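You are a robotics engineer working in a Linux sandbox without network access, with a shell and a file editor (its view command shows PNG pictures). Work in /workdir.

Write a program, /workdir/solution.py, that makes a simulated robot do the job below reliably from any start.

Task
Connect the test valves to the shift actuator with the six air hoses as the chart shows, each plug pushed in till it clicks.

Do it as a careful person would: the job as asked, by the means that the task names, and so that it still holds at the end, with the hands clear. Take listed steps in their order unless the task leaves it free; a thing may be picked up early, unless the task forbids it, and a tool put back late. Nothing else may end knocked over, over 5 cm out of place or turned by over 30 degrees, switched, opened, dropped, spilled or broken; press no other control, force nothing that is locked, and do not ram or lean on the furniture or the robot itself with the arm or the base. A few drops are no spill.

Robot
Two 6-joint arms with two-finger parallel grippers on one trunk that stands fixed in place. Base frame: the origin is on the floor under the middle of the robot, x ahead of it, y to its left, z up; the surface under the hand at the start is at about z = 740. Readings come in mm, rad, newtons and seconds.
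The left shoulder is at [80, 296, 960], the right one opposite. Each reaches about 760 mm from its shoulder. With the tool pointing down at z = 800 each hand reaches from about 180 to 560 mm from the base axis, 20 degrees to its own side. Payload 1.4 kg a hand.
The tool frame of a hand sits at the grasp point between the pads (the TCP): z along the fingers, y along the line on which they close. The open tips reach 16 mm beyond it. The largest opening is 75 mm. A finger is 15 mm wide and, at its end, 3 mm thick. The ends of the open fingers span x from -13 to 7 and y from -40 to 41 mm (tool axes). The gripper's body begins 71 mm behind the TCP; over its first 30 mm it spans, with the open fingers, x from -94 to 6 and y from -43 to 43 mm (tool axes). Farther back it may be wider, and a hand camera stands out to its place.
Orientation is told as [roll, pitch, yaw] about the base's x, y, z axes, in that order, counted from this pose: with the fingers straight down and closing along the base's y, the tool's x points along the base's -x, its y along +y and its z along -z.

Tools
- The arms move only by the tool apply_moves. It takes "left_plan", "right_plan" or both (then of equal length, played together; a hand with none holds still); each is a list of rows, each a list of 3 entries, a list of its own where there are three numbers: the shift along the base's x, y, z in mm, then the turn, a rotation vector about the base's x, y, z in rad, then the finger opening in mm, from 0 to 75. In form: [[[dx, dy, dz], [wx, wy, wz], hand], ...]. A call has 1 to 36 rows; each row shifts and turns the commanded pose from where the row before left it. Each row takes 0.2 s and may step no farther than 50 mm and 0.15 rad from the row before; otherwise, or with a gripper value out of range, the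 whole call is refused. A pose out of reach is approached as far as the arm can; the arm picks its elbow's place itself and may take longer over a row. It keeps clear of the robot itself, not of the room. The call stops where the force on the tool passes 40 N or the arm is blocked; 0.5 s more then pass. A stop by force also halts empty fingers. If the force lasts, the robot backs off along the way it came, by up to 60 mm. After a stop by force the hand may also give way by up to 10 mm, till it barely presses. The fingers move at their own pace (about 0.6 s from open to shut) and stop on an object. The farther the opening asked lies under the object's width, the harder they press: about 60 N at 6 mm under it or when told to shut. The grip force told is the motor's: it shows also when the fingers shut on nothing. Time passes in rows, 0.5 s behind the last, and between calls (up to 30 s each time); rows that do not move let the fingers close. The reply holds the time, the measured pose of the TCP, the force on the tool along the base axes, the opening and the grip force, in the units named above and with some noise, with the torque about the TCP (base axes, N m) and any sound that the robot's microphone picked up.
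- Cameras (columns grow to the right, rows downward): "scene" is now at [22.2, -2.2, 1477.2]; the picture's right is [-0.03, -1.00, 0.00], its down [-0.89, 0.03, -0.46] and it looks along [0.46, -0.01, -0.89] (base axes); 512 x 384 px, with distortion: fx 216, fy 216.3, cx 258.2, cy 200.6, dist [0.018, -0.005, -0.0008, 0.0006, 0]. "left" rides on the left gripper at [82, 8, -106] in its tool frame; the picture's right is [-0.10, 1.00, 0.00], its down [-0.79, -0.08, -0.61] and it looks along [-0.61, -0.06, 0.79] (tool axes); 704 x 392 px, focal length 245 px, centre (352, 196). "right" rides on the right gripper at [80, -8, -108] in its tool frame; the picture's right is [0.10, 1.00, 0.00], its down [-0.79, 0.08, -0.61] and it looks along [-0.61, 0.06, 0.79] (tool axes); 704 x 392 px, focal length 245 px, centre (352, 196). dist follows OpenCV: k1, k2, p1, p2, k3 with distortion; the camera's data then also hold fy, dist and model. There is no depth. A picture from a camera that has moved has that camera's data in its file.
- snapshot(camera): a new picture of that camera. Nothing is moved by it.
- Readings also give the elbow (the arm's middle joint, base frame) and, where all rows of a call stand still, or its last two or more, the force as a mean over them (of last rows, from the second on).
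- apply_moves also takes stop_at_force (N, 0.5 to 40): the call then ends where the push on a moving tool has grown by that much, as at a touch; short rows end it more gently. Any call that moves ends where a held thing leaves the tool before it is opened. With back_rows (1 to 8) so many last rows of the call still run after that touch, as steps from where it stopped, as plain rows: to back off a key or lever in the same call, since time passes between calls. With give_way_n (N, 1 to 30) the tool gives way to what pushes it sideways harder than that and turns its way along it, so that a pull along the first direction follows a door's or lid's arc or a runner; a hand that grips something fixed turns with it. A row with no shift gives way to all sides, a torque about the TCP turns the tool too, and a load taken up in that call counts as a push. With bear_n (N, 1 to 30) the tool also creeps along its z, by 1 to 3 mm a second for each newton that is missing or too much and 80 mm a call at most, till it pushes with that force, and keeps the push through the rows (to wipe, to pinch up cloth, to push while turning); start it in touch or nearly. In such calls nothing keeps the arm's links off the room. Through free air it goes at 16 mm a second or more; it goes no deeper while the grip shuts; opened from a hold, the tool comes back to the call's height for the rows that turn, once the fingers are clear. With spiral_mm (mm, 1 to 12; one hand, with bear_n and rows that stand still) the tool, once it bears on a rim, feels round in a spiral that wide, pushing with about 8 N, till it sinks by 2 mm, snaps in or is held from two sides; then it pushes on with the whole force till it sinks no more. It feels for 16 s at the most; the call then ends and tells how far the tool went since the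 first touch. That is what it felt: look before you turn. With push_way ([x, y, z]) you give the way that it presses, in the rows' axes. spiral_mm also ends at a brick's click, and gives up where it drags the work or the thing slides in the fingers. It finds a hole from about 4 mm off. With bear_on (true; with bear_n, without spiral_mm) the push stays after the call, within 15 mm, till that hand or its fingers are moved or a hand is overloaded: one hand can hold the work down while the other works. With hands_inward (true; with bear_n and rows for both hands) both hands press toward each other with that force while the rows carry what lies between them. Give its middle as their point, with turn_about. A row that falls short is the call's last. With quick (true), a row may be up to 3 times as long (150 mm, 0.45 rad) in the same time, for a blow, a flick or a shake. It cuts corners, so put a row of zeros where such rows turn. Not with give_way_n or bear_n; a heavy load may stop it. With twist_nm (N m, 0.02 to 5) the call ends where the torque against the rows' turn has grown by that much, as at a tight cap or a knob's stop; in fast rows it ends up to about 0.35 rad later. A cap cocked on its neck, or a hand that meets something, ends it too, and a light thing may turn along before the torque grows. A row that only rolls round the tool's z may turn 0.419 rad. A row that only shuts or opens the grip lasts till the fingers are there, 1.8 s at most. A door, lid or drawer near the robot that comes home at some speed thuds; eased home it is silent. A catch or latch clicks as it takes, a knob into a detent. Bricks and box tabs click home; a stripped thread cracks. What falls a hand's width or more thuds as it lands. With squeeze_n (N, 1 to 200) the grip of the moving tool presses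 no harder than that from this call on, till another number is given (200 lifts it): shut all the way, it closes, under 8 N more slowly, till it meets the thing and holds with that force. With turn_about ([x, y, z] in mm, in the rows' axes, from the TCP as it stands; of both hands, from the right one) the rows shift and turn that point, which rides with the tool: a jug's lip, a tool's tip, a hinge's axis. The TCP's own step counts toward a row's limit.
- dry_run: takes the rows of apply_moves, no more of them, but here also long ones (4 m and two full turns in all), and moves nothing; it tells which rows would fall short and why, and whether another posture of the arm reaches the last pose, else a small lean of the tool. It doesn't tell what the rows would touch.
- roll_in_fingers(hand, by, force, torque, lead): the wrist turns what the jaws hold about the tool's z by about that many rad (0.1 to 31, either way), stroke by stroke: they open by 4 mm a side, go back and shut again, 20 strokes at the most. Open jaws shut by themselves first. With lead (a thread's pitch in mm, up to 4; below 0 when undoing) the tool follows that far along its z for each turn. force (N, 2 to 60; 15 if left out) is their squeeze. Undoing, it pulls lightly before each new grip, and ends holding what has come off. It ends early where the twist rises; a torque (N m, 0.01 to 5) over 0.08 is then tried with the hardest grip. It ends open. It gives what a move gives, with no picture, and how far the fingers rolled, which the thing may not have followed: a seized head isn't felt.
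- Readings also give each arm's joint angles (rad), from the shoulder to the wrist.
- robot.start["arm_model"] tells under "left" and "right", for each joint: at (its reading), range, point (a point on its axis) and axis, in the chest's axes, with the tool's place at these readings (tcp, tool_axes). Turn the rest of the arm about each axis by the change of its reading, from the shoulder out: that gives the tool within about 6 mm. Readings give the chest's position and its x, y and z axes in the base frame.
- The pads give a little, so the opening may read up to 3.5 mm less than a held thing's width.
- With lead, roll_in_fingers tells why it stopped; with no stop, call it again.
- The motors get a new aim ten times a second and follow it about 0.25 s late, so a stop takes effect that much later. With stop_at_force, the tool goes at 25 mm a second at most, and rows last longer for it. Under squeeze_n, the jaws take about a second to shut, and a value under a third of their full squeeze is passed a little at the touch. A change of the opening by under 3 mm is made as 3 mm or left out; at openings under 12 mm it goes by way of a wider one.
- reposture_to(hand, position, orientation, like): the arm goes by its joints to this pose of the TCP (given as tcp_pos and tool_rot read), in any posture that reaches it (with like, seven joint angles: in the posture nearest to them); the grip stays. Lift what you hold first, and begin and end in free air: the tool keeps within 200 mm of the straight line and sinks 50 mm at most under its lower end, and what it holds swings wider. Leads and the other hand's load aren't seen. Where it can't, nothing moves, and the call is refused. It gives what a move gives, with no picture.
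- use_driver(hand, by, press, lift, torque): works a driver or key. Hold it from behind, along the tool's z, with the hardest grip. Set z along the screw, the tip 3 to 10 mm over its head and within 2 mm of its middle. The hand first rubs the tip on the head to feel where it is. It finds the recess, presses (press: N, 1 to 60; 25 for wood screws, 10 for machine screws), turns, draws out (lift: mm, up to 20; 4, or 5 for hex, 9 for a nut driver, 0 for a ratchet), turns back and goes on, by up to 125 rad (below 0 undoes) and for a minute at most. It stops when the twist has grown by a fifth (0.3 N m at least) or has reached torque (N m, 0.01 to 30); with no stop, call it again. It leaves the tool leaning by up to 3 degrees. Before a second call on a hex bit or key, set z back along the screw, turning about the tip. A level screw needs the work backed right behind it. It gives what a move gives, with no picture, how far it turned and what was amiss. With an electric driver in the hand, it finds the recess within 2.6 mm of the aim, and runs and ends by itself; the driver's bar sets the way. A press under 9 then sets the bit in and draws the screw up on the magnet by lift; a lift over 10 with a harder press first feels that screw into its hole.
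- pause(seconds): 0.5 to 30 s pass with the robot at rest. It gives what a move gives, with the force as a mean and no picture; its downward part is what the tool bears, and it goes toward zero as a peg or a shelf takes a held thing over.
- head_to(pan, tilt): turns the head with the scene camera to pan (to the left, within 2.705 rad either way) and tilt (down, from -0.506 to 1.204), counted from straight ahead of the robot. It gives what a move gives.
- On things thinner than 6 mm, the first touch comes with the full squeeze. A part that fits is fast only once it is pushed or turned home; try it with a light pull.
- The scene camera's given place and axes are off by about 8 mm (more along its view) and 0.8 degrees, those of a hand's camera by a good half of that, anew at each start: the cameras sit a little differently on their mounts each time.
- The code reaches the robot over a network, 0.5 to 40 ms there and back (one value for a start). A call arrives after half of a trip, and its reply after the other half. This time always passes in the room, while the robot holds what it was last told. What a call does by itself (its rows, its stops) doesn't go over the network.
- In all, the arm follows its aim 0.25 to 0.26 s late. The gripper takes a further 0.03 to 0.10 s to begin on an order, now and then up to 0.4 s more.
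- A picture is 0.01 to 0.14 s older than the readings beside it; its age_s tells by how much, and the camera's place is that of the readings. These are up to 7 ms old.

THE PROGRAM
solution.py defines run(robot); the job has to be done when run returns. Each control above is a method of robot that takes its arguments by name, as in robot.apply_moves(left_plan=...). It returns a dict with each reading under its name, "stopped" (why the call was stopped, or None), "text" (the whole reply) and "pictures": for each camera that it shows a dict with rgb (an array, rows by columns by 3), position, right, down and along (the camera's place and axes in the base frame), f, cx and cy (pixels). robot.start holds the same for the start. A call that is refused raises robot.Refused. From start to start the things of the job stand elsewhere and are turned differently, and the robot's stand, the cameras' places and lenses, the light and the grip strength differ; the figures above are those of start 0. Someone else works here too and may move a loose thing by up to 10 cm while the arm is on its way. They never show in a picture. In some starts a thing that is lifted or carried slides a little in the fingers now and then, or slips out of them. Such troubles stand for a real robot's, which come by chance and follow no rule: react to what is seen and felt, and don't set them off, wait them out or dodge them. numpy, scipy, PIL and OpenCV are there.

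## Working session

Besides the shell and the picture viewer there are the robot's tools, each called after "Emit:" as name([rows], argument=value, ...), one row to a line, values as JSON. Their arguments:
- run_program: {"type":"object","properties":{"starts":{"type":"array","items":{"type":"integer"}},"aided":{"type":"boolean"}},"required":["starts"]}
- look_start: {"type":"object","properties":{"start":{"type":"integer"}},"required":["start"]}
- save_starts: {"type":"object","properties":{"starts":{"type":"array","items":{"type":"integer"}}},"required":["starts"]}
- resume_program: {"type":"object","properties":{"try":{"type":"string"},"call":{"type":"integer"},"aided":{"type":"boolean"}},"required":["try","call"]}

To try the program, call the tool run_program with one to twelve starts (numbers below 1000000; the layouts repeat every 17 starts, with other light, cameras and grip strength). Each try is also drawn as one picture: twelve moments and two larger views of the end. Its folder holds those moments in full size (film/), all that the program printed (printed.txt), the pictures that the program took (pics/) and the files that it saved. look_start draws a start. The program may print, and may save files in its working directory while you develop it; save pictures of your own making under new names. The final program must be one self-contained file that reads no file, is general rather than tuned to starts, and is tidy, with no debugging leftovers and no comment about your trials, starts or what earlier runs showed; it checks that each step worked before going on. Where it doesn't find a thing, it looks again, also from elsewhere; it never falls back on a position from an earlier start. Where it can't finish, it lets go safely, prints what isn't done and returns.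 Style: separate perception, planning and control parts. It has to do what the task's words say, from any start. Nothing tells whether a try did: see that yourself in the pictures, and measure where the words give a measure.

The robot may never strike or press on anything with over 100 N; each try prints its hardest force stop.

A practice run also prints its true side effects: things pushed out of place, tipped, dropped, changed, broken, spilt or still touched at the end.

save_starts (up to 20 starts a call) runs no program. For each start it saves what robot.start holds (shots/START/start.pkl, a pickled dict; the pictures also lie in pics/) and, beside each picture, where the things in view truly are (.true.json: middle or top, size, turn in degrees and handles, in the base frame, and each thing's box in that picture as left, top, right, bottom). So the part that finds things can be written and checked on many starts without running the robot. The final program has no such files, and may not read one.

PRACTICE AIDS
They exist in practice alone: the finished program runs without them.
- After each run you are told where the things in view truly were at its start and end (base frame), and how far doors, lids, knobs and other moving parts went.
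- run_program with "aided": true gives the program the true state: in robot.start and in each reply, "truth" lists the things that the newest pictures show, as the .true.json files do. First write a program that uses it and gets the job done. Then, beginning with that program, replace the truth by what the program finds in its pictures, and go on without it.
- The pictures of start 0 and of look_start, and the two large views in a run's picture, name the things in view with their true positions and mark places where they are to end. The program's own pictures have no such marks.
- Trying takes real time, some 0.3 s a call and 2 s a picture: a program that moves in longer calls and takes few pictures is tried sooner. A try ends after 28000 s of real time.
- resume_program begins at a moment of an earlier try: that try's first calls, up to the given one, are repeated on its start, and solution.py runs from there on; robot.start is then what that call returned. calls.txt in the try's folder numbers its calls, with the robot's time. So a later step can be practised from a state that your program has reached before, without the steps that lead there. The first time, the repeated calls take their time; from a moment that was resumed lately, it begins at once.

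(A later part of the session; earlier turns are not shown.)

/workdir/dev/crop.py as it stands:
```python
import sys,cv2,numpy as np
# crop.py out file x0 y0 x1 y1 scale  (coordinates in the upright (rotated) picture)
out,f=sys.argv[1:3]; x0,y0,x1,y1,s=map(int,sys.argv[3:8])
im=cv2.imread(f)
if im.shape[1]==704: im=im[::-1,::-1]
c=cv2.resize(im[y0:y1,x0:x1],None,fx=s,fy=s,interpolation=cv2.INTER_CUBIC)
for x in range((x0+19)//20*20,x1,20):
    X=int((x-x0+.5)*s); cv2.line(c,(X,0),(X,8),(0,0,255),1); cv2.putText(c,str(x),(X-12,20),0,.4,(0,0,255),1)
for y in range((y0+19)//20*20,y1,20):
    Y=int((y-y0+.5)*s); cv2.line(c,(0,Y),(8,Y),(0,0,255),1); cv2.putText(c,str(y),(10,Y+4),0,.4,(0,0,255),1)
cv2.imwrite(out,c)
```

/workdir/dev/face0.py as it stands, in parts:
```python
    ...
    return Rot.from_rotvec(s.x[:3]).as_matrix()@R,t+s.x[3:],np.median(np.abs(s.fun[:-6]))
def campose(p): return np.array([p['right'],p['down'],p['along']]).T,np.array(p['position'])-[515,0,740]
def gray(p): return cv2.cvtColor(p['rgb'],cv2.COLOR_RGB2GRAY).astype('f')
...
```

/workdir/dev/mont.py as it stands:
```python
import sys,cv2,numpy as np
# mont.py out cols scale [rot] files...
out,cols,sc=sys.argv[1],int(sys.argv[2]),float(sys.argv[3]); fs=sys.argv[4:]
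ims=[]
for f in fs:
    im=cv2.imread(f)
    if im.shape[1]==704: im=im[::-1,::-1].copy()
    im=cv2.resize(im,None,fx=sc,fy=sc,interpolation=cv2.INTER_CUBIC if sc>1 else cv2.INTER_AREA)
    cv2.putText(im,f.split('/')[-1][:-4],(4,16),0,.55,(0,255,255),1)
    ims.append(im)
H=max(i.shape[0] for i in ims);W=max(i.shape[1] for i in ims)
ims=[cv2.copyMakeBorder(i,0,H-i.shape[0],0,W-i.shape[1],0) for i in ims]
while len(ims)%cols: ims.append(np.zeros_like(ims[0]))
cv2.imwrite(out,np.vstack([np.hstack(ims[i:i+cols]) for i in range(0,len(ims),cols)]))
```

```bash
mkdir -p /workdir/src; cd /workdir; cat > src/a_head.py <<'E'
"""Connects the test valves to the shift actuator with six air hoses, as the chart shows.

Lengths are in mm, angles in rad, poses are 4x4 matrices in the base frame unless named otherwise.
The rig's frame lies on the table under the socket faces, midway between the two blocks:
x points into the sockets, y to the left, z up.
"""
from dataclasses import dataclass

import cv2
import numpy as np
from scipy import ndimage
from scipy.spatial.transform import Rotation

# ======================================================================================
# Geometry
# ======================================================================================

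HANDS = ("left", "right")
SIDE = {"left": 1, "right": -1}
TOOL_DOWN = np.diag([-1.0, 1.0, -1.0])
TABLE_Z = 740.0

VALVES = {1: 250.0, 2: 210.0, 3: 170.0, 4: 130.0, 5: 90.0, 6: 50.0}
PORTS = {"SPLIT A": -51.0, "SPLIT B": -89.0, "GEAR A": -131.0, "GEAR B": -169.0,
         "RANGE A": -211.0, "RANGE B": -249.0}
SOCKET_Z = 38.0


def unit(v):
    return np.asarray(v, float) / np.linalg.norm(v)


def turn(rotvec):
    return cv2.Rodrigues(np.asarray(rotvec, float))[0]


def rotvec_of(matrix):
    return Rotation.from_matrix(matrix).as_rotvec()


def pose(axes=np.eye(3), point=(0, 0, 0)):
    result = np.eye(4)
    result[:3, :3], result[:3, 3] = axes, point
    return result


def inverse(frame):
    return pose(frame[:3, :3].T, -frame[:3, :3].T @ frame[:3, 3])


def carry(frame, points):
    return np.asarray(points, float) @ frame[:3, :3].T + frame[:3, 3]


def nudged(frame, step):
    """The frame shifted by step[:3] and turned about its own origin by step[3:], in its parent's axes."""
    return pose(turn(step[3:]) @ frame[:3, :3], frame[:3, 3] + step[:3])


def step_between(start, end):
    return np.r_[end[:3, 3] - start[:3, 3], rotvec_of(end[:3, :3] @ start[:3, :3].T)]


def wrap(angle):
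    return (angle + np.pi) % (2 * np.pi) - np.pi


def robust_fit(misfit, start, spread, outlier, centre=None, rounds=6):
    """Gauss-Newton fit. misfit(x) is in standard deviations and counts less beyond `outlier`;
    x is drawn toward `centre` within `spread`. Returns x and the information matrix of the data."""
    x = np.array(start, float)
    spread = np.asarray(spread, float)
    centre = x.copy() if centre is None else centre
    for _ in range(rounds):
        error = misfit(x)
        slopes = np.array([(misfit(x + d) - error) / d.sum() for d in np.diag(spread * 1e-3)]).T
        weighted = slopes.T / (1 + (error / outlier) ** 2)
        information = weighted @ slopes
        change = np.linalg.solve(information + np.diag(spread ** -2), weighted @ error + (x - centre) / spread ** 2)
        x -= change
        if np.max(np.abs(change / spread)) < 1e-3:
            break
    return x, information

E
cat > src/b_face.py <<'E'

# ======================================================================================
# Perception
# ======================================================================================

class Picture:
    """A camera picture with the pose of its camera (x right, y down, z along the view)."""

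    def __init__(self, data):
        self.rgb = np.ascontiguousarray(data["rgb"][..., :3])
        self.gray = cv2.cvtColor(self.rgb, cv2.COLOR_RGB2GRAY).astype(np.float32)
        self.focal = np.array([data["f"], data.get("fy", data["f"])])
        self.centre = np.array([data["cx"], data["cy"]]) - 0.5
        self.radial = np.array(data.get("dist", (0, 0)), float)[:2]
        axes = np.array([data["right"], data["down"], data["along"]], float).T
        self.camera = pose(Rotation.from_matrix(axes).as_matrix(), data["position"])

    def pixels(self, points, camera=None):
        """Where points show; those behind the camera land far outside the picture."""
        local = carry(inverse(self.camera if camera is None else camera), points)
        flat = local[..., :2] / np.maximum(local[..., 2:], 1e-3)
        if self.radial.any():
            square = np.minimum((flat ** 2).sum(-1, keepdims=True), 3.0)
            flat = flat * (1 + self.radial[0] * square + self.radial[1] * square ** 2)
        return flat * self.focal + self.centre

    def rays(self, pixels):
        """Directions of view in the camera's axes, for a lens without distortion."""
        flat = (np.asarray(pixels, float) - self.centre) / self.focal
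        return np.concatenate([flat, np.ones_like(flat[..., :1])], -1)

    def holds(self, pixels, margin=0):
        height, width = self.gray.shape
        return ((pixels > margin) & (pixels < [width - 1 - margin, height - 1 - margin])).all(-1)


def sample(image, pixels, outside=0.0):
    at = np.clip(pixels, -1e4, 1e4).astype(np.float32)
    return cv2.remap(image, at[..., 0], at[..., 1], cv2.INTER_LINEAR, borderValue=(outside,) * 4)


def lettering(text, width, height, stroke):
    """The text as an ink map that just fills width by height pixels."""
    sheet = np.zeros((200, 120 * len(text) + 100), np.uint8)
    cv2.putText(sheet, text, (30, 150), cv2.FONT_HERSHEY_SIMPLEX, 4, 255, stroke, cv2.LINE_AA)
    x, y, w, h = cv2.boundingRect(sheet)
    return cv2.resize(sheet[y:y + h, x:x + w], (width, height), interpolation=cv2.INTER_AREA) / np.float32(255)


def peak_offset(before, at, after):
    return 0.5 * (before - after) / min(before - 2 * at + after, -1e-9)


@dataclass
class FaceFix:
    """A camera's pose in the rig's frame, as found from the socket faces."""
    camera: np.ndarray
    information: np.ndarray
    marks: int
    score: float


class FaceTracker:
    """Finds a hand camera's pose from the holes and the lettering on the two socket faces."""

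    SCALE, LEFT, TOP = 2.0, 320.0, 90.0
    WORDS = (("TEST", 203.2, 162.3, 11.0, 22.7), ("VALVES", 157.6, 96.8, 11.0, 22.7),
             ("SPLIT", -44.3, -95.6, 10.6, 23.8), ("GEAR", -124.2, -175.7, 10.6, 23.8),
             ("RANGE", -204.6, -255.4, 12.0, 22.4))

    def __init__(self):
        self.sockets = [*VALVES.values(), *PORTS.values()]
        self.drawing = cv2.GaussianBlur(self._draw(), (0, 0), 1.0)
        self.marks = [(y, SOCKET_Z, 7, 7) for y in self.sockets] + [(y, 58.5, 7, 8.5) for y in self.sockets]
        self.marks += [(y, 17, 11, 7) for y in (193, 172, 148, 128, 107, -57, -83, -137, -163, -217, -243)]

    def _draw(self):
        fine = 4 * self.SCALE
        sheet = np.full((int(110 * fine), int(640 * fine)), 110, np.float32)

        def box(left, right, low, high):
            return sheet[round((self.TOP - high) * fine):round((self.TOP - low) * fine),
                         round((self.LEFT - left) * fine):round((self.LEFT - right) * fine)]

        def write(text, area, tone, stroke):
            area += (tone - area) * lettering(text, *area.shape[::-1], stroke)

        box(292, -292, 2, 9)[:] = box(-33, -267, 9, 68)[:] = 25
        box(274, 26, 9, 68)[:] = 150
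        for middle in (-70, -150, -230):
            box(middle + 37, middle - 37, 9, 68)[:] = 80
        for y, name in zip(self.sockets, "123456ABABAB"):
            cv2.circle(sheet, (round((self.LEFT - y) * fine), round((self.TOP - SOCKET_Z) * fine)),
                       round(3.4 * fine), 25, -1)
            half = 3.0 if name == "1" else 4.2
            write(name, box(y + half, y - half, 50.4, 66.0), 30 if y > 0 else 200, 26)
        for text, *area in self.WORDS:
            write(text, box(*area), 40 if area[0] > 0 else 190, 18)
        return cv2.resize(sheet, None, fx=0.25, fy=0.25, interpolation=cv2.INTER_AREA)

    def _to_picture(self, picture, camera, scale, border=0):
        """Homography from the pixels of a flat view of the faces to those of the picture."""
        lens = np.diag([*picture.focal, 1.0])
        lens[:2, 2] = picture.centre
        plane = np.array([[0, 0, 0], [-1 / scale, 0, self.LEFT + border - 0.5 / scale],
                          [0, -1 / scale, self.TOP + border - 0.5 / scale]])
        plane[:, 2] -= camera[:3, 3]
        return lens @ camera[:3, :3].T @ plane

    def _flat_view(self, picture, camera, scale, border=0):
        size = (int((640 + 2 * border) * scale), int((110 + 2 * border) * scale))
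        return cv2.warpPerspective(picture.gray, self._to_picture(picture, camera, scale, border), size,
                                   flags=cv2.INTER_LINEAR | cv2.WARP_INVERSE_MAP, borderValue=-1e4)

    def _in_sight(self, camera, y):
        sight = np.array([0, y, SOCKET_Z]) - camera[:3, 3]
        return sight[0] > 0.3 * np.linalg.norm(sight) and sight @ camera[:3, 2] > 30

    def _guesses(self, picture, camera, reach, count):
        """Poses that each bring one socket's whole column onto a likely match, with that socket's y."""
        view = self._flat_view(picture, camera, 1.0, reach)
        view[view < 0] = 100
        drawing = cv2.resize(self.drawing, None, fx=1 / self.SCALE, fy=1 / self.SCALE, interpolation=cv2.INTER_AREA)
        found = []
        for y in filter(lambda y: self._in_sight(camera, y), self.sockets):
            column, row = int(self.LEFT - y - 16), int(self.TOP - 66)
            scores = cv2.matchTemplate(view[row:row + 56 + 2 * reach, column:column + 32 + 2 * reach],
                                       drawing[row:row + 56, column:column + 32], cv2.TM_CCOEFF_NORMED)
            for _ in range(2):
                _, score, _, (u, v) = cv2.minMaxLoc(scores)
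                cv2.circle(scores, (u, v), 12, -1, -1)
                wanted = np.array([0, y, SOCKET_Z]) - camera[:3, 3]
                seen = wanted - [0, u - reach, v - reach]
                found.append((score, y, nudged(camera, np.r_[0, 0, 0, np.cross(unit(seen), unit(wanted))])))
        return [(guess, y) for _, y, guess in sorted(found, key=lambda f: -f[0])[:count]]

    def _match(self, picture, camera, search, near, within):
        """The marks that show within `search` mm of their places: points, pixels and scores."""
        view = self._flat_view(picture, camera, self.SCALE)
        to_picture = self._to_picture(picture, camera, self.SCALE)
        pad = int(search * self.SCALE)
        points, pixels, scores = [], [], []
        for y, z, half_width, half_height in self.marks:
            u0, u1, v0, v1 = (round(c * self.SCALE) for c in (self.LEFT - y - half_width, self.LEFT - y + half_width,
                                                              self.TOP - z - half_height, self.TOP - z + half_height))
            window = view[v0 - pad:v1 + pad, u0 - pad:u1 + pad]
            if abs(y - near) > within or not self._in_sight(camera, y) or window.min() < 0:
                continue
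            match = cv2.matchTemplate(window, self.drawing[v0:v1, u0:u1], cv2.TM_CCOEFF_NORMED)
            _, score, _, (u, v) = cv2.minMaxLoc(match)
            if score > 0.6 and 0 < u < 2 * pad and 0 < v < 2 * pad:
                spot = to_picture @ [(u0 + u1 - 1) / 2 + u - pad + peak_offset(*match[v, u - 1:u + 2]),
                                     (v0 + v1 - 1) / 2 + v - pad + peak_offset(*match[v - 1:v + 2, u]), 1]
                points.append((0, y, z))
                pixels.append(spot[:2] / spot[2])
                scores.append(score)
        return np.array(points, float), np.array(pixels), np.array(scores)

    def _grow(self, picture, expected, spread, camera, near):
        """Fits the pose to the marks round one socket, then to more and more of them."""
        for search, within in ((5, 50), (5, 100), (4, 200), (3, 700), (2, 700)):
            points, pixels, scores = self._match(picture, camera, search, near, within)
            if len(points) < 2:
                continue
            noise = (0.15 + 1.2 * (1 - scores))[:, None] * (search / 2)
            step, information = robust_fit(
                lambda s: ((picture.pixels(points, nudged(expected, s)) - pixels) / noise).ravel(),
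                step_between(expected, camera), spread, 2.0, centre=np.zeros(6))
            camera = nudged(expected, step)
        if len(points) < 5:
            return None
        good = np.linalg.norm(picture.pixels(points, camera) - pixels, axis=1) < 1.0
        return FaceFix(camera, information, int(good.sum()), float((scores[good] ** 3).sum()))

    def locate(self, picture, expected, settled):
        """The camera's pose in the rig's frame or None; `settled` tells that `expected` is good to a few mm."""
        spread = np.repeat([4.0, 0.015] if settled else [12.0, 0.06], 3)
        guesses = self._guesses(picture, expected, *((12, 3) if settled else (50, 8)))
        fixes = [self._grow(picture, expected, spread, guess, y) for guess, y in guesses]
        best = max(filter(None, fixes), key=lambda fix: fix.score, default=None)
        return best if best and best.marks >= (6 if settled else 14) else None


FINGER_END = np.array([10.0, 38.5, 14.5])


def nominal_mount(hand):
    """The hand camera's pose in the tool frame, as built."""
    place = np.array([80.0, 8.0 * SIDE[hand], -108.0])
    along, right = unit(-place), unit([-0.1 * SIDE[hand], 1, 0])
    return pose(np.array([right, np.cross(along, right), along]).T, place)


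def find_mount(hand, pictures):
    """The hand camera's pose in the tool frame, from the wide open fingers, which stay dark in all pictures."""
    zoom, top, left = 4, 105, 235
    brightest = np.max([picture.gray for picture in pictures], 0)[top:top + 115, left:left + 234]
    brightest = cv2.resize(brightest, None, fx=zoom, fy=zoom, interpolation=cv2.INTER_CUBIC)
    dark = np.percentile(brightest, 4)
    blobs, _ = ndimage.label(brightest < dark + 0.4 * (np.median(brightest[:30 * zoom]) - dark))
    ends = []
    for roots in np.array_split(blobs[-1], 2):
        if not roots.any():
            return None
        rows, columns = np.nonzero(blobs == np.bincount(roots[roots > 0]).argmax())
        end = rows < rows.min() + 2.5 * zoom
        ends.append((np.array([columns[end].mean(), rows[end].mean()]) + 0.5) / zoom - 0.5 + [left, top])
    mount, points = nominal_mount(hand), FINGER_END * [[1, -1, 1], [1, 1, 1]]

    def misfit(shift):
        return (pictures[0].pixels(points, nudged(mount, np.r_[shift, 0, 0, 0])) - ends).ravel()

    shift, _ = robust_fit(misfit, np.zeros(3), [20] * 3, 100)
    if np.abs(misfit(shift)).max() > 2.5 or np.linalg.norm(shift) > 25:
        return None
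    return nudged(mount, np.r_[shift, 0, 0, 0])

E
cat > src/e_arm.py <<'E'

# ======================================================================================
# Control
# ======================================================================================

class Linkage:
    """Forward and inverse kinematics of one arm."""

    JOINTS = [0, 1, 3, 4, 5, 6]

    def __init__(self, model, chest):
        self.rest, self.limits, points, axes = (np.array(model[key], float)[self.JOINTS]
                                                for key in ("at", "range", "point", "axis"))
        self.points = carry(chest, points)
        self.axes = np.array([chest[:3, :3] @ unit(axis) for axis in axes])
        self.tool = chest @ pose(Rotation.from_matrix(np.array(model["tool_axes"]).T).as_matrix(), model["tcp"])

    def _links(self, joints):
        links = [np.eye(4)]
        for point, axis, angle in zip(self.points, self.axes, joints - self.rest):
            rotation = turn(axis * angle)
            links.append(links[-1] @ pose(rotation, point - rotation @ point))
        return links

    def forward(self, joints):
        return self._links(joints)[-1] @ self.tool

    def jacobian(self, joints):
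        links = self._links(joints)
        axes = np.array([link[:3, :3] @ axis for link, axis in zip(links, self.axes)])
        points = np.array([carry(link, point) for link, point in zip(links, self.points)])
        return np.vstack([np.cross(axes, (links[-1] @ self.tool)[:3, 3] - points).T, axes.T])

    def solve(self, tool, start):
        """The joints near `start` that give this tool pose, or None."""
        joints, weights = np.array(start, float), np.repeat([0.004, 1.0], 3)
        for _ in range(40):
            error = step_between(self.forward(joints), tool) * weights
            if np.abs(error).max() < 2e-5:
                return joints
            slopes = self.jacobian(joints) * weights[:, None]
            change = np.linalg.solve(slopes.T @ slopes + 1e-5 * np.eye(6), slopes.T @ error)
            joints += change / max(1.0, np.abs(change).max() / 0.35)
        return None

    def room(self, joints):
        """How far the joints are from the nearest end of their ranges."""
        return np.min([joints - self.limits[:, 0], self.limits[:, 1] - joints])

E
cat > dev/x1.py <<'E'
import pickle, time
np.set_printoptions(suppress=True,linewidth=200,precision=1)
LOG=[]
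def read_pose(o,h): return pose(Rotation.from_euler('xyz',o[h+'_tool_rot']).as_matrix()@TOOL_DOWN,o[h+'_tcp_pos'])
def tool_at(p,pitch,yaw=0): return pose(turn([0,0,yaw])@turn([0,-pitch,0])@TOOL_DOWN,p)
RIG=pose(point=(515,0,740))
DEAD=np.array([5,19,18,14,12,12])*1e-3
class A:
    def __init__(s,robot,h):
        st=robot.start; s.robot=robot; s.h=h
        s.link=Linkage(st['arm_model'][h],pose(np.array(st['chest axes']).T,st['chest position']))
        s.take(st); s.cmd=read_pose(st,h); s.g=75; s.off=np.zeros(6); s.mount=nominal_mount(h); s.obs=[]; s.pics=[]
    def take(s,o):
        s.o=o; s.q=s.link.solve(read_pose(o,s.h),np.array(o[s.h+'_joint angles'])[Linkage.JOINTS])
    def rows(s,T,g,sp=35,still=2,n=None):
        d=step_between(s.cmd,T); n=n or int(max(np.linalg.norm(d[:3])/sp,np.linalg.norm(d[3:])/.12))+1
        s.cmd=T; s.g=g
        return [[list(d[:3]/n),list(d[3:]/n),g]]*n+[[[0,0,0],[0,0,0],g]]*still
    def call(s,rows,**k):
        o=s.robot.apply_moves(**{s.h+'_plan':rows},**k); s.take(o); LOG.append(('go',s.h,s.cmd,s.q,o)); return o
    def tool(s): return s.link.forward(s.q+s.off)
    def go(s,T,g=None,comp=False,ff=0,**k):
        q=s.link.solve(T,s.q+s.off)-s.off; q0=s.q
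        qc=q+(DEAD*np.clip((q-s.q)/.002,-1,1) if comp else 0)+ff
        o=s.call(s.rows(s.link.forward(qc),s.g if g is None else g,**k))
        print(s.h,'want',(q-q0)*1e3,'err',(s.q-q)*1e3,'lag',(qc-s.q)*1e3,'mm',step_between(T,s.tool())[:3],'F',o.get(s.h+'_mean force'),o['stopped'],o[s.h+'_gripper_width'])
        return o
    def snap(s,settled=False,use=True):
        o=s.robot.snapshot(camera=s.h); p=Picture(o['pictures'][s.h]); s.truth=o.get('truth'); s.pic=p
        exp=inverse(RIG)@s.tool()@s.mount; fix=TR.locate(p,exp,settled)
        LOG.append(('snap',s.h,o,s.q,s.off.copy(),s.mount,fix and fix.camera,s.g))
        if fix:
            print('  fix',len(LOG),fix.marks,step_between(exp,fix.camera)*[1,1,1,57,57,57])
            if use: s.obs.append((s.q,fix))
        else: print('  no fix')
        if s.g==75: s.pics.append(p)
        return fix
    def calib(s):
        m0=find_mount(s.h,s.pics); print('mount',m0[:3,3])
        def mis(x): return np.concatenate([step_between(inverse(RIG)@s.link.forward(q+x[:6])@nudged(m0,x[6:]),f.camera)*[1,1,1,200,200,200] for q,f in s.obs])
        x,_=robust_fit(mis,np.zeros(12),[.03]*6+[1]*3+[.008]*3,3); s.off=x[:6]; s.mount=nudged(m0,x[6:]); print('calib',x*np.r_[[1e3]*6,1,1,1,[1e3]*3],mis(x).std())
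TR=FaceTracker()
def plugs(a,col): return [t for t in (a.truth['things'] if isinstance(a.truth,dict) else a.truth) if t['name']==col+' hose plug']
def survey(robot):
    L,R=A(robot,'left'),A(robot,'right')
    R.go(tool_at([300,-480,1000],0))
    for a in(L,R):
        s=SIDE[a.h]
        for p,pi,ya in(([400,190*s,930],.15,0),([450,250*s,870],.6,-.3*s),([450,120*s,860],.6,0.1*s)):
            a.go(tool_at(p,pi,ya)); a.snap()
        a.calib(); a.go(tool_at([380,350*s,920],.4))
    return L,R
def show(a):
    print('   truth',[(t['centre'],t['yaw'],t['tilt']) for t in plugs(a,'blue')])
E
cat > dev/x1b.py <<'E'
def run(robot):
  try:
    L,R=survey(robot); P=.5
    R.go(tool_at([440,30,850],.75,1.0))
    L.go(tool_at([430,220,850],P),32); L.snap(True)
    t=max(plugs(L,'blue'),key=lambda t:t['centre'][1]); yaw=np.radians(t['yaw']+90); c=np.array(t['centre'])-11*np.array([np.cos(yaw),np.sin(yaw),0])
    L.go(tool_at(c+[0,0,45],P,yaw),comp=True); L.snap(True); L.calib()
    L.go(tool_at(c+[0,0,25],P,yaw),comp=True); L.snap(True)
    L.go(tool_at(c+[0,0,13],P,yaw),comp=True); L.snap(True); R.snap(True)
    o=L.call(L.rows(L.cmd,0,still=4)); print(o['text']); L.snap(True); show(L)
    L.go(tool_at(c+[-20,0,50],P,yaw),comp=True); L.snap(True); show(L)
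    for x in(440,460,465,470,472):
        L.go(tool_at([x,250,791],P,0),comp=True); L.snap(True); show(L)
    R.go(tool_at([470,100,830],.6,1.0)); R.snap(True)
    print(L.o['text'])
  finally: pickle.dump((robot.start,LOG),open('log.pkl','wb'))
E
cat src/a_head.py src/b_face.py src/e_arm.py dev/x1.py dev/x1b.py > solution.py
cat > dev/t3.py <<'E'
import sys,time; sys.path.insert(0,'.'); sys.path.insert(0,'dev')
from solution import *
V=pickle.load(open('dev/views.pkl','rb')); t=time.time(); M=[]
for v in V:
    p=Picture(v['p']); e=inverse(RIG)@p.camera; f=TR.locate(p,e,False)
    d=step_between(pose(v['R'],v['t']),f.camera) if f else None
    if f: M.append(f.marks)
    if not f or np.abs(d[:3]).max()>2 or f.marks<22: print(v['i'],v['k'],len(v['m']),f and (f.marks,step_between(e,f.camera)*[1,1,1,57,57,57]))
print((time.time()-t)/len(V),np.mean(M))
for i in range(12): print([find_mount(h,[Picture(v['p']) for v in V if v['i']==i and v['h']==h][:3])[:3,3] for h in HANDS])
E
python3 dev/t3.py
```

```text
0 6 14 (26, array([ 8.7,  4.2,  3.5,  2.5,  0.2, -0.3]))
1 7 13 (31, array([ 0.7, -6.5, -7.9, -2.8,  1.8,  2. ]))
1 9 3 (29, array([-1.7, -3.2, -2.4,  1.3,  1.6,  0.8]))
2 3 15 (32, array([ 9.8,  1.4, -7.9,  0.9,  1.4, -0. ]))
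2 4 28 (27, array([-0.5,  1.6,  2.2, -1. ,  2.4, -2.1]))
2 7 27 (27, array([-2. , -2.9, -4.7, -0.6,  2.6, -1.8]))
3 7 10 (30, array([-0.2, -2.9, -5.8,  2.7, -0.3, -0.6]))
4 6 15 (28, array([-9.1, -2.6,  0.7, -3.1, -2.6,  3.3]))
4 7 10 (29, array([ 0.4, -1. , -0.4, -1.1,  0.3, -0.3]))
5 4 29 (29, array([  1.7,   0.5, -15.7,   0.1,  -1.2,   1.1]))
5 7 11 (30, array([ 7.8, -0.6, -9.5, -0.6, -1. ,  0.9]))
5 13 6 (30, array([ 8.1,  2.4, -8.1, -0.6, -0.6,  0.8]))
6 4 29 (30, array([-6.9,  1.2,  2.6,  1.4, -0.9, -0.2]))
7 4 27 (27, array([-5.7,  2. ,  0.7, -1.8,  0.8,  0.2]))
7 13 11 (28, array([-6.1,  2.4, -3.4, -1.1,  1.4, -0.7]))
9 4 28 (29, array([-6.6,  1.2, -6.5,  1.6, -3.2, -1. ]))
10 7 13 (30, array([10.7, -2. , -7.2, -3.1, -1.9,  2.7]))
0.5122473711768786 31.104166666666668
[array([  71.9,    9.5, -105. ]), array([  83.1,   -7.5, -109.4])]
[array([  81.4,    6.3, -107.9]), array([  81.7,   -6.1, -104.1])]
[array([ 73.3,   8.2, -98.8]), array([  81.9,   -7.5, -110.9])]
[array([  83.7,   13.2, -111.8]), array([  76.2,   -8.8, -100.3])]
[array([  82.2,   13.1, -111.6]), array([  77.2,   -6.4, -110.1])]
[array([  80.2,    3.8, -109.9]), array([ 76.1,  -5.9, -94.6])]
[array([  72.9,   10. , -103.5]), array([  82.4,   -3.6, -114.6])]
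[array([  76.9,    6.4, -100.5]), array([  85.6,   -6.3, -110.5])]
[array([  83.7,    8.8, -104.1]), array([  83.7,  -10.7, -102.2])]
[array([  77.3,    5.2, -109.5]), array([  79.4,   -7.9, -107.7])]
[array([  81.8,    9.2, -104.1]), array([ 68.7,  -6.3, -91.7])]
[array([  77.4,    6. , -108.2]), array([  86.2,  -10.4, -107. ])]
```

Emit:
run_program(starts=[0], aided=true)

```text
start 0: the program ran to its end; ended at 43 s after 41 calls; force stops 0; side effects: air blue hose a is still touched; picture: runs/005_start0/film.png
truly, at the start (base frame, mm): blue air hose middle [344.0, 191.0, 743.0]; blue hose plug middle [475.0, 220.0, 748.0], turned -95.0 degrees; blue hose plug middle [468.0, 140.0, 748.0], turned -95.0 degrees; green air hose middle [303.0, -62.0, 744.0]; green hose plug middle [430.0, -28.0, 748.0], turned -95.0 degrees; green hose plug middle [429.0, -108.0, 748.0], turned -92.0 degrees; red air hose middle [388.0, 360.0, 743.0]; red hose plug middle [506.0, 423.0, 748.0], turned -79.0 degrees; red hose plug middle [521.0, 344.0, 748.0], turned -79.0 degrees; yellow air hose middle [332.0, -168.0, 743.0]; yellow hose plug middle [464.0, -149.0, 748.0], turned -99.0 degrees; yellow hose plug middle [451.0, -228.0, 748.0], turned -99.0 degrees; white air hose middle [327.0, 12.0, 744.0]; white hose plug middle [435.0, 89.0, 748.0], turned -71.0 degrees; white hose plug middle [460.0, 12.0, 748.0], turned -77.0 degrees; orange air hose middle [251.0, -400.0, 743.0]
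truly, at the end (base frame, mm): blue air hose middle [350.0, 201.0, 750.0]; blue hose plug middle [483.0, 247.0, 780.0], turned -91.0 degrees; blue hose plug middle [468.0, 140.0, 748.0], turned -95.0 degrees; green air hose middle [303.0, -62.0, 744.0]; green hose plug middle [430.0, -28.0, 748.0], turned -95.0 degrees; green hose plug middle [429.0, -108.0, 748.0], turned -92.0 degrees; red air hose middle [388.0, 360.0, 743.0]; red hose plug middle [506.0, 423.0, 748.0], turned -79.0 degrees; red hose plug middle [521.0, 344.0, 748.0], turned -79.0 degrees; yellow air hose middle [332.0, -168.0, 743.0]; yellow hose plug middle [464.0, -149.0, 748.0], turned -99.0 degrees; white air hose middle [327.0, 12.0, 744.0]; white hose plug middle [435.0, 89.0, 748.0], turned -71.0 degrees; white hose plug middle [460.0, 12.0, 748.0], turned -77.0 degrees; orange air hose middle [251.0, -400.0, 743.0]; hose chart middle [814.0, 5.0, 873.0], turned -74.0 degrees
] mm [-4.7  2.4 -3.3] F [2.86, -0.23, -1.75] None 14.7
  fix 31 16 [ 0.6 -1.4  0.4 -0.1  0.3 -0.1]
   truth [([444.0, 250.0, 774.0], -90.0, 89), ([468.0, 140.0, 748.0], -95.0, 90)]
left want [ -4.6  53.7 -98.7  26.7  -6.9 -10.7] err [ 1.5 -3.1 -4.8  4.8 -4.   0.3] lag [ -6.5  22.1 -13.2   9.2  -8.  -12.3] mm [ 1.2 -1.5  2.1] F [-3.35, -0.52, 0.64] None 14.7
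  fix 33 12 [-1.2 -2.3  0.8  0.1 -0.   0.3]
   truth [([471.0, 246.0, 780.0], -91.0, 90), ([468.0, 140.0, 748.0], -95.0, 90)]
left want [ -3.4  17.4 -18.9   4.5   3.1  -1.9] err [ 0.9 -2.3  0.6  1.9  4.  -4.4] lag [ -5.9  21.3 -18.6  12.1   8.   -7.2] mm [-0.2  0.5  0.6] F [-3.95, -0.3, 0.8] None 14.7
  fix 35 13 [-0.8 -2.2  0.6 -0.1 -0.1  0.1]
   truth [([474.0, 247.0, 779.0], -91.0, 90), ([468.0, 140.0, 748.0], -95.0, 90)]
left want [ -2.8  16.6 -24.5   7.6  -4.9   2.8] err [ 2.  -1.6 -2.5  5.5 -1.8 -1.6] lag [ -7.   20.6 -15.5   8.5 -10.2  13.6] mm [-0.1 -1.   0.9] F [-3.76, 0.3, 0.89] None 14.7
  fix 37 12 [-1.  -2.1  0.4  0.1 -0.1  0.1]
   truth [([479.0, 246.0, 779.0], -91.0, 90), ([468.0, 140.0, 748.0], -95.0, 90)]
left want [-2.7  7.4 -7.2 -1.7  1.4  1. ] err [-0.4 -1.5 -3.9 -0.1 -0.6  0.1] lag [ -4.6  20.5 -14.1 -11.5   9.1   5.7] mm [ 1.8 -0.2  1.7] F [-3.36, -0.21, 1.09] None 14.7
  fix 39 14 [-0.8 -2.1  0.5  0.  -0.   0. ]
   truth [([483.0, 247.0, 780.0], -91.0, 90), ([468.0, 140.0, 748.0], -95.0, 90)]
right want [  86.7  396.9 -672.7  397.2   75.4   33.2] err [ -0.1 -23.2  18.2 -14.1  -5.3  -6.3] lag [  0.1  23.2 -18.2  14.1   5.3   6.3] mm [0.3 1.  8. ] F [-4.37, -3.91, 0.01] None 75.0
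  fix 41 17 [-3.4 -1.7 -9.2 -0.4 -0.1 -0.2]
time_s: 41.4
left_tcp_pos: [474.5, 247.7, 793.7]
left_tool_rot: [-0.041, -0.506, 0.026]
left_ft_force: [-3.1, -0.5, 1.1]
left_mean force: [-3.36, -0.21, 1.09]
left_ft_torque: [0.02, 0.02, -0.07]
left_gripper_width: 14.7
left_finger_force: 59.9
left_joint angles: [0.126, 0.51, 0.0, 2.016, 0.11, 1.604, 0.131]
left_elbow: [208.1, 280.9, 1190.0]
right_tcp_pos: [439.5, 19.0, 837.3]
right_tool_rot: [0.066, -0.661, 0.911]
right_ft_force: [-2.1, -2.5, -0.2]
right_mean force: [-2.63, -1.9, 0.78]
right_ft_torque: [-0.04, 0.04, -0.06]
right_gripper_width: 75.0
right_finger_force: 0.1
right_joint angles: [0.642, 0.6, 0.0, 1.719, 0.192, 1.34, -0.216]
right_elbow: [195.3, -198.8, 1177.9]
left joints allow a turn about the tool's z of: [2.269, -1.92]
chest position: [0.1, 0.0, 959.9]
chest axes: [[1.0, 0.0, 0.0], [0.0, 1.0, 0.0], [0.0, 0.0, 1.0]]
head pan, tilt: [-0.031, 1.094]
```

```bash
cd /workdir; ls runs | tail -1; cat runs/005_start0/printed.txt | grep -v -E "^(right_|chest|head|left_elbow)" | cut -c1-230; ls runs/005_start0/pics | grep png | tr '\n' ' '; tail -3 runs/005_start0/calls.txt
```

```text
005_start0
right want [-130.5  146.6 -225.2   75.8   -5.7 -140.5] err [  3.2 -15.1  18.6  -9.9   6.6   8.2] lag [ -3.2  15.1 -18.6   9.9  -6.6  -8.2] mm [-1.9  1.4  0. ] F [-2.46, 2.24, -2.2] None 75.0
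left want [  97.5  243.1  -84.8 -301.5   40.7   99.3] err [ -5.3 -16.2  19.3  10.  -12.   -4.7] lag [  5.3  16.2 -19.3 -10.   12.    4.7] mm [-7.   2.2  0.9] F [-3.51, 1.59, -1.44] None 75.0
  fix 3 32 [ 8.6  2.9 -2.4  1.9 -1.2 -1. ]
left want [-194.2 -136.2  520.2 -844.1 -145.2 -457.1] err [  5.5  20.7 -10.3  15.6  14.9  10.1] lag [ -5.5 -20.7  10.3 -15.6 -14.9 -10.1] mm [-1.9  0.1 -6.1] F [3.51, -0.67, -0.56] None 75.0
  fix 5 34 [ 8.  -1.9  1.   1.5 -0.7 -0.4]
left want [ 405.7  160.2 -203.5   96.5  427.6  679.8] err [ -0.5 -19.9  16.2 -14.8 -16.8 -12. ] lag [  0.5  19.9 -16.2  14.8  16.8  12. ] mm [-1.3 -1.7  3.9] F [-2.92, 1.69, -0.17] None 75.0
  fix 7 26 [ 8.3  4.2  0.3  2.4 -1.3 -0.6]
mount [  72.2    9.4 -105.7]
calib [  8.1   4.1   0.6   0.9  30.7 -14.1  -0.4  -0.3   0.5   0.2 -13.8   2.9] 0.7463354271523825
left want [-684.6 -349.   126.6  351.5 -408.  -651.1] err [  1.1  16.2  26.7 -23.6  10.2  10.9] lag [ -1.1 -16.2 -26.7  23.6 -10.2 -10.9] mm [ -3.5   0.3 -11.5] F [0.21, -0.55, -2.62] None 75.0
right want [ 859.2  131.1   91.  -359.2   37.2  851.1] err [ -3.8 -14.4  19.   11.1 -13.8 -12. ] lag [  3.8  14.4 -19.  -11.1  13.8  12. ] mm [-7.5 -1.8  0.4] F [-3.87, -1.4, -1.03] None 75.0
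  fix 10 33 [-12.7  -1.4  -7.5   1.1  -6.    2.1]
right want [-195.7 -137.4  520.2 -845.5 -143.5 -449.7] err [  3.5  21.4 -18.6  23.9  11.   10.1] lag [ -3.5 -21.4  18.6 -23.9 -11.  -10.1] mm [-0.9 -0.1 -4.5] F [3.27, 0.8, -0.57] None 75.0
  fix 12 34 [-7.4 -2.6 -3.2 -0.2 -6.1  2.1]
right want [ 407.5  159.  -194.8   88.2  431.4  679.7] err [  0.1 -21.2  22.5 -20.6 -16.2 -13.5] lag [ -0.1  21.2 -22.5  20.6  16.2  13.5] mm [-2.   1.4  3. ] F [-3.28, -1.9, -0.08] None 75.0
  fix 14 33 [-11.6   1.6  -4.1   0.6  -5.6   2.2]
mount [  83.1   -7.6 -109.7]
calib [ 20.1 -62.3  80.8 -99.1  11.7 -26.9   2.3  -0.6   0.1  -3.7 -21.1   1.9] 1.017274607212846
right want [-696.8 -280.9   40.1  457.1 -389.5 -636.6] err [  0.6   8.5  18.6 -14.1   9.4  12.1] lag [ -0.6  -8.5 -18.6  14.1  -9.4 -12.1] mm [-2.9 -0.4 -7.3] F [-0.67, 0.13, -1.53] None 75.0
right want [ 828.4  517.4 -278.6 -577.8 -172.8 -109.7] err [ -0.2 -20.7  23.8  11.3  11.6   9.4] lag [  0.2  20.7 -23.8 -11.3 -11.6  -9.4] mm [-5.3 -6.2  0.1] F [-3.43, -2.25, 0.31] None 75.0
left want [ 405.2  218.8   29.4 -360.4  168.4  354.1] err [ -0.7 -10.8   6.9  16.8 -10.   -4.1] lag [  0.7  10.8  -6.9 -16.8  10.    4.1] mm [-5.4  0.1  0.5] F [-1.72, 0.8, 0.83] None 32.0
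  fix 18 21 [ 0.9  0.5  1.2 -0.1  0.2  0. ]
left want [ -33.   244.8  -71.1 -195.8  -47.3 -102.9] err [ 2.4  2.8 -2.5 -1.5 -0.8  0.1] lag [ -7.4  16.2 -15.5 -12.5 -11.2 -12.1] mm [ 0.6 -1.3 -0.3] F [-3.26, -0.07, 1.12] None 32.0
  fix 20 16 [ 1.3 -1.6  1.7 -0.   0.2 -0.1]
mount [  72.2    9.4 -105.7]
calib [  9.1   2.7  -0.6   2.8  31.4 -13.7  -0.7  -0.2   0.7   1.  -11.7   2.2] 0.7591261956567674
left want [ -3.4  52.2  20.8 -71.    0.   -0.5] err [ 1.1  6.4  9.9 -3.1 -0.4 -1.5] lag [ -6.1  12.6   8.1 -10.9   0.7  -1.8] mm [-4.6  0.5 -4.7] F [0.0, -0.38, 1.41] None 32.0
  fix 22 14 [ 0.7 -1.5  1.4 -0.1  0.3  0. ]
left want [ -1.1  27.7  -2.6 -38.2   0.4   1.5] err [ 2.   0.6  1.6 -6.1  2.4  4.4] lag [ -4.7  18.4 -19.6  -7.9   0.    4.4] mm [ 0.5 -0.7 -0.2] F [-3.34, 0.09, 1.36] None 32.0
  fix 24 13 [ 0.9 -0.9  1.  -0.1  0.3 -0.2]
  fix 25 17 [-0.1  2.7 -4.3 -0.4 -0.4 -0.4]
time_s: 33.2
left_tcp_pos: [467.4, 217.8, 763.1]
left_tool_rot: [-0.04, -0.508, -0.06]
left_ft_force: [-2.7, 1.1, 1.8]
left_mean force: [-3.51, 0.33, 1.55]
left_ft_torque: [0.01, 0.03, -0.04]
left_gripper_width: 14.7
left_finger_force: 60.6
left_joint angles: [0.197, 0.586, 0.0, 2.053, -0.007, 1.597, 0.12]
left joints allow a turn about the tool's z of: [2.269, -1.92]
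  fix 27 13 [ 1.1 -1.   0.7 -0.2  0.2 -0.2]
   truth [([476.0, 217.0, 749.0], -96.0, 91), ([468.0, 140.0, 748.0], -95.0, 90)]
left want [  10.2 -159.8   70.    97.3    3.5    7.4] err [-2.  -3.2  9.6 -3.5  2.1  2.2] lag [  7.  -15.8   8.4  17.5   9.9   9.8] mm [-2.3  1.6 -1.1] F [2.7, 0.01, -1.41] None 14.7
  fix 29 20 [ 0.9  0.5  0.5 -0.1  0.3  0.2]
   truth [([452.0, 222.0, 783.0], -95.0, 90), ([468.0, 140.0, 748.0], -95.0, 90)]
left want [-68.1  -2.8  38.  -37.1   6.1  12.9] err [-3.5  3.3  6.   8.5  3.1  3.6] lag [ -1.5 -22.3  12.  -22.5   8.9   8.4] mm [-4.7  2.4 -3.3] F [2.86, -0.23, -1.75] None 14.7
  fix 31 16 [ 0.6 -1.4  0.4 -0.1  0.3 -0.1]
   truth [([444.0, 250.0, 774.0], -90.0, 89), ([468.0, 140.0, 748.0], -95.0, 90)]
left want [ -4.6  53.7 -98.7  26.7  -6.9 -10.7] err [ 1.5 -3.1 -4.8  4.8 -4.   0.3] lag [ -6.5  22.1 -13.2   9.2  -8.  -12.3] mm [ 1.2 -1.5  2.1] F [-3.35, -0.52, 0.64] None 14.7
  fix 33 12 [-1.2 -2.3  0.8  0.1 -0.   0.3]
   truth [([471.0, 246.0, 780.0], -91.0, 90), ([468.0, 140.0, 748.0], -95.0, 90)]
left want [ -3.4  17.4 -18.9   4.5   3.1  -1.9] err [ 0.9 -2.3  0.6  1.9  4.  -4.4] lag [ -5.9  21.3 -18.6  12.1   8.   -7.2] mm [-0.2  0.5  0.6] F [-3.95, -0.3, 0.8] None 14.7
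  fix 35 13 [-0.8 -2.2  0.6 -0.1 -0.1  0.1]
   truth [([474.0, 247.0, 779.0], -91.0, 90), ([468.0, 140.0, 748.0], -95.0, 90)]
left want [ -2.8  16.6 -24.5   7.6  -4.9   2.8] err [ 2.  -1.6 -2.5  5.5 -1.8 -1.6] lag [ -7.   20.6 -15.5   8.5 -10.2  13.6] mm [-0.1 -1.   0.9] F [-3.76, 0.3, 0.89] None 14.7
  fix 37 12 [-1.  -2.1  0.4  0.1 -0.1  0.1]
   truth [([479.0, 246.0, 779.0], -91.0, 90), ([468.0, 140.0, 748.0], -95.0, 90)]
left want [-2.7  7.4 -7.2 -1.7  1.4  1. ] err [-0.4 -1.5 -3.9 -0.1 -0.6  0.1] lag [ -4.6  20.5 -14.1 -11.5   9.1   5.7] mm [ 1.8 -0.2  1.7] F [-3.36, -0.21, 1.09] None 14.7
  fix 39 14 [-0.8 -2.1  0.5  0.  -0.   0. ]
   truth [([483.0, 247.0, 780.0], -91.0, 90), ([468.0, 140.0, 748.0], -95.0, 90)]
right want [  86.7  396.9 -672.7  397.2   75.4   33.2] err [ -0.1 -23.2  18.2 -14.1  -5.3  -6.3] lag [  0.1  23.2 -18.2  14.1   5.3   6.3] mm [0.3 1.  8. ] F [-4.37, -3.91, 0.01] None 75.0
  fix 41 17 [-3.4 -1.7 -9.2 -0.4 -0.1 -0.2]
time_s: 41.4
left_tcp_pos: [474.5, 247.7, 793.7]
left_tool_rot: [-0.041, -0.506, 0.026]
left_ft_force: [-3.1, -0.5, 1.1]
left_mean force: [-3.36, -0.21, 1.09]
left_ft_torque: [0.02, 0.02, -0.07]
left_gripper_width: 14.7
left_finger_force: 59.9
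left_joint angles: [0.126, 0.51, 0.0, 2.016, 0.11, 1.604, 0.131]
left joints allow a turn about the tool's z of: [2.269, -1.92]
000_left.png 000_right.png 000_scene.png 003_left.png 006_left.png 008_left.png 012_right.png 015_right.png 017_right.png 023_left.png 025_left.png 027_left.png 029_left.png 030_right.png 033_left.png 035_left.png 037_left.png 039_left.png 042_left.png 044_left.png 046_left.png 048_right.png 39 41.4 s snapshot
40 43.1 s apply_moves
41 43.2 s snapshot
```

```bash
cd /workdir; P=runs/005_start0/pics; python3 dev/mont.py v/a.png 2 1.3 $P/025_left.png $P/029_left.png $P/030_right.png $P/035_left.png $P/046_left.png $P/048_right.png;  python3 dev/crop.py v/b.png $P/046_left.png 270 140 430 290 7
```

```text
(no output)
```

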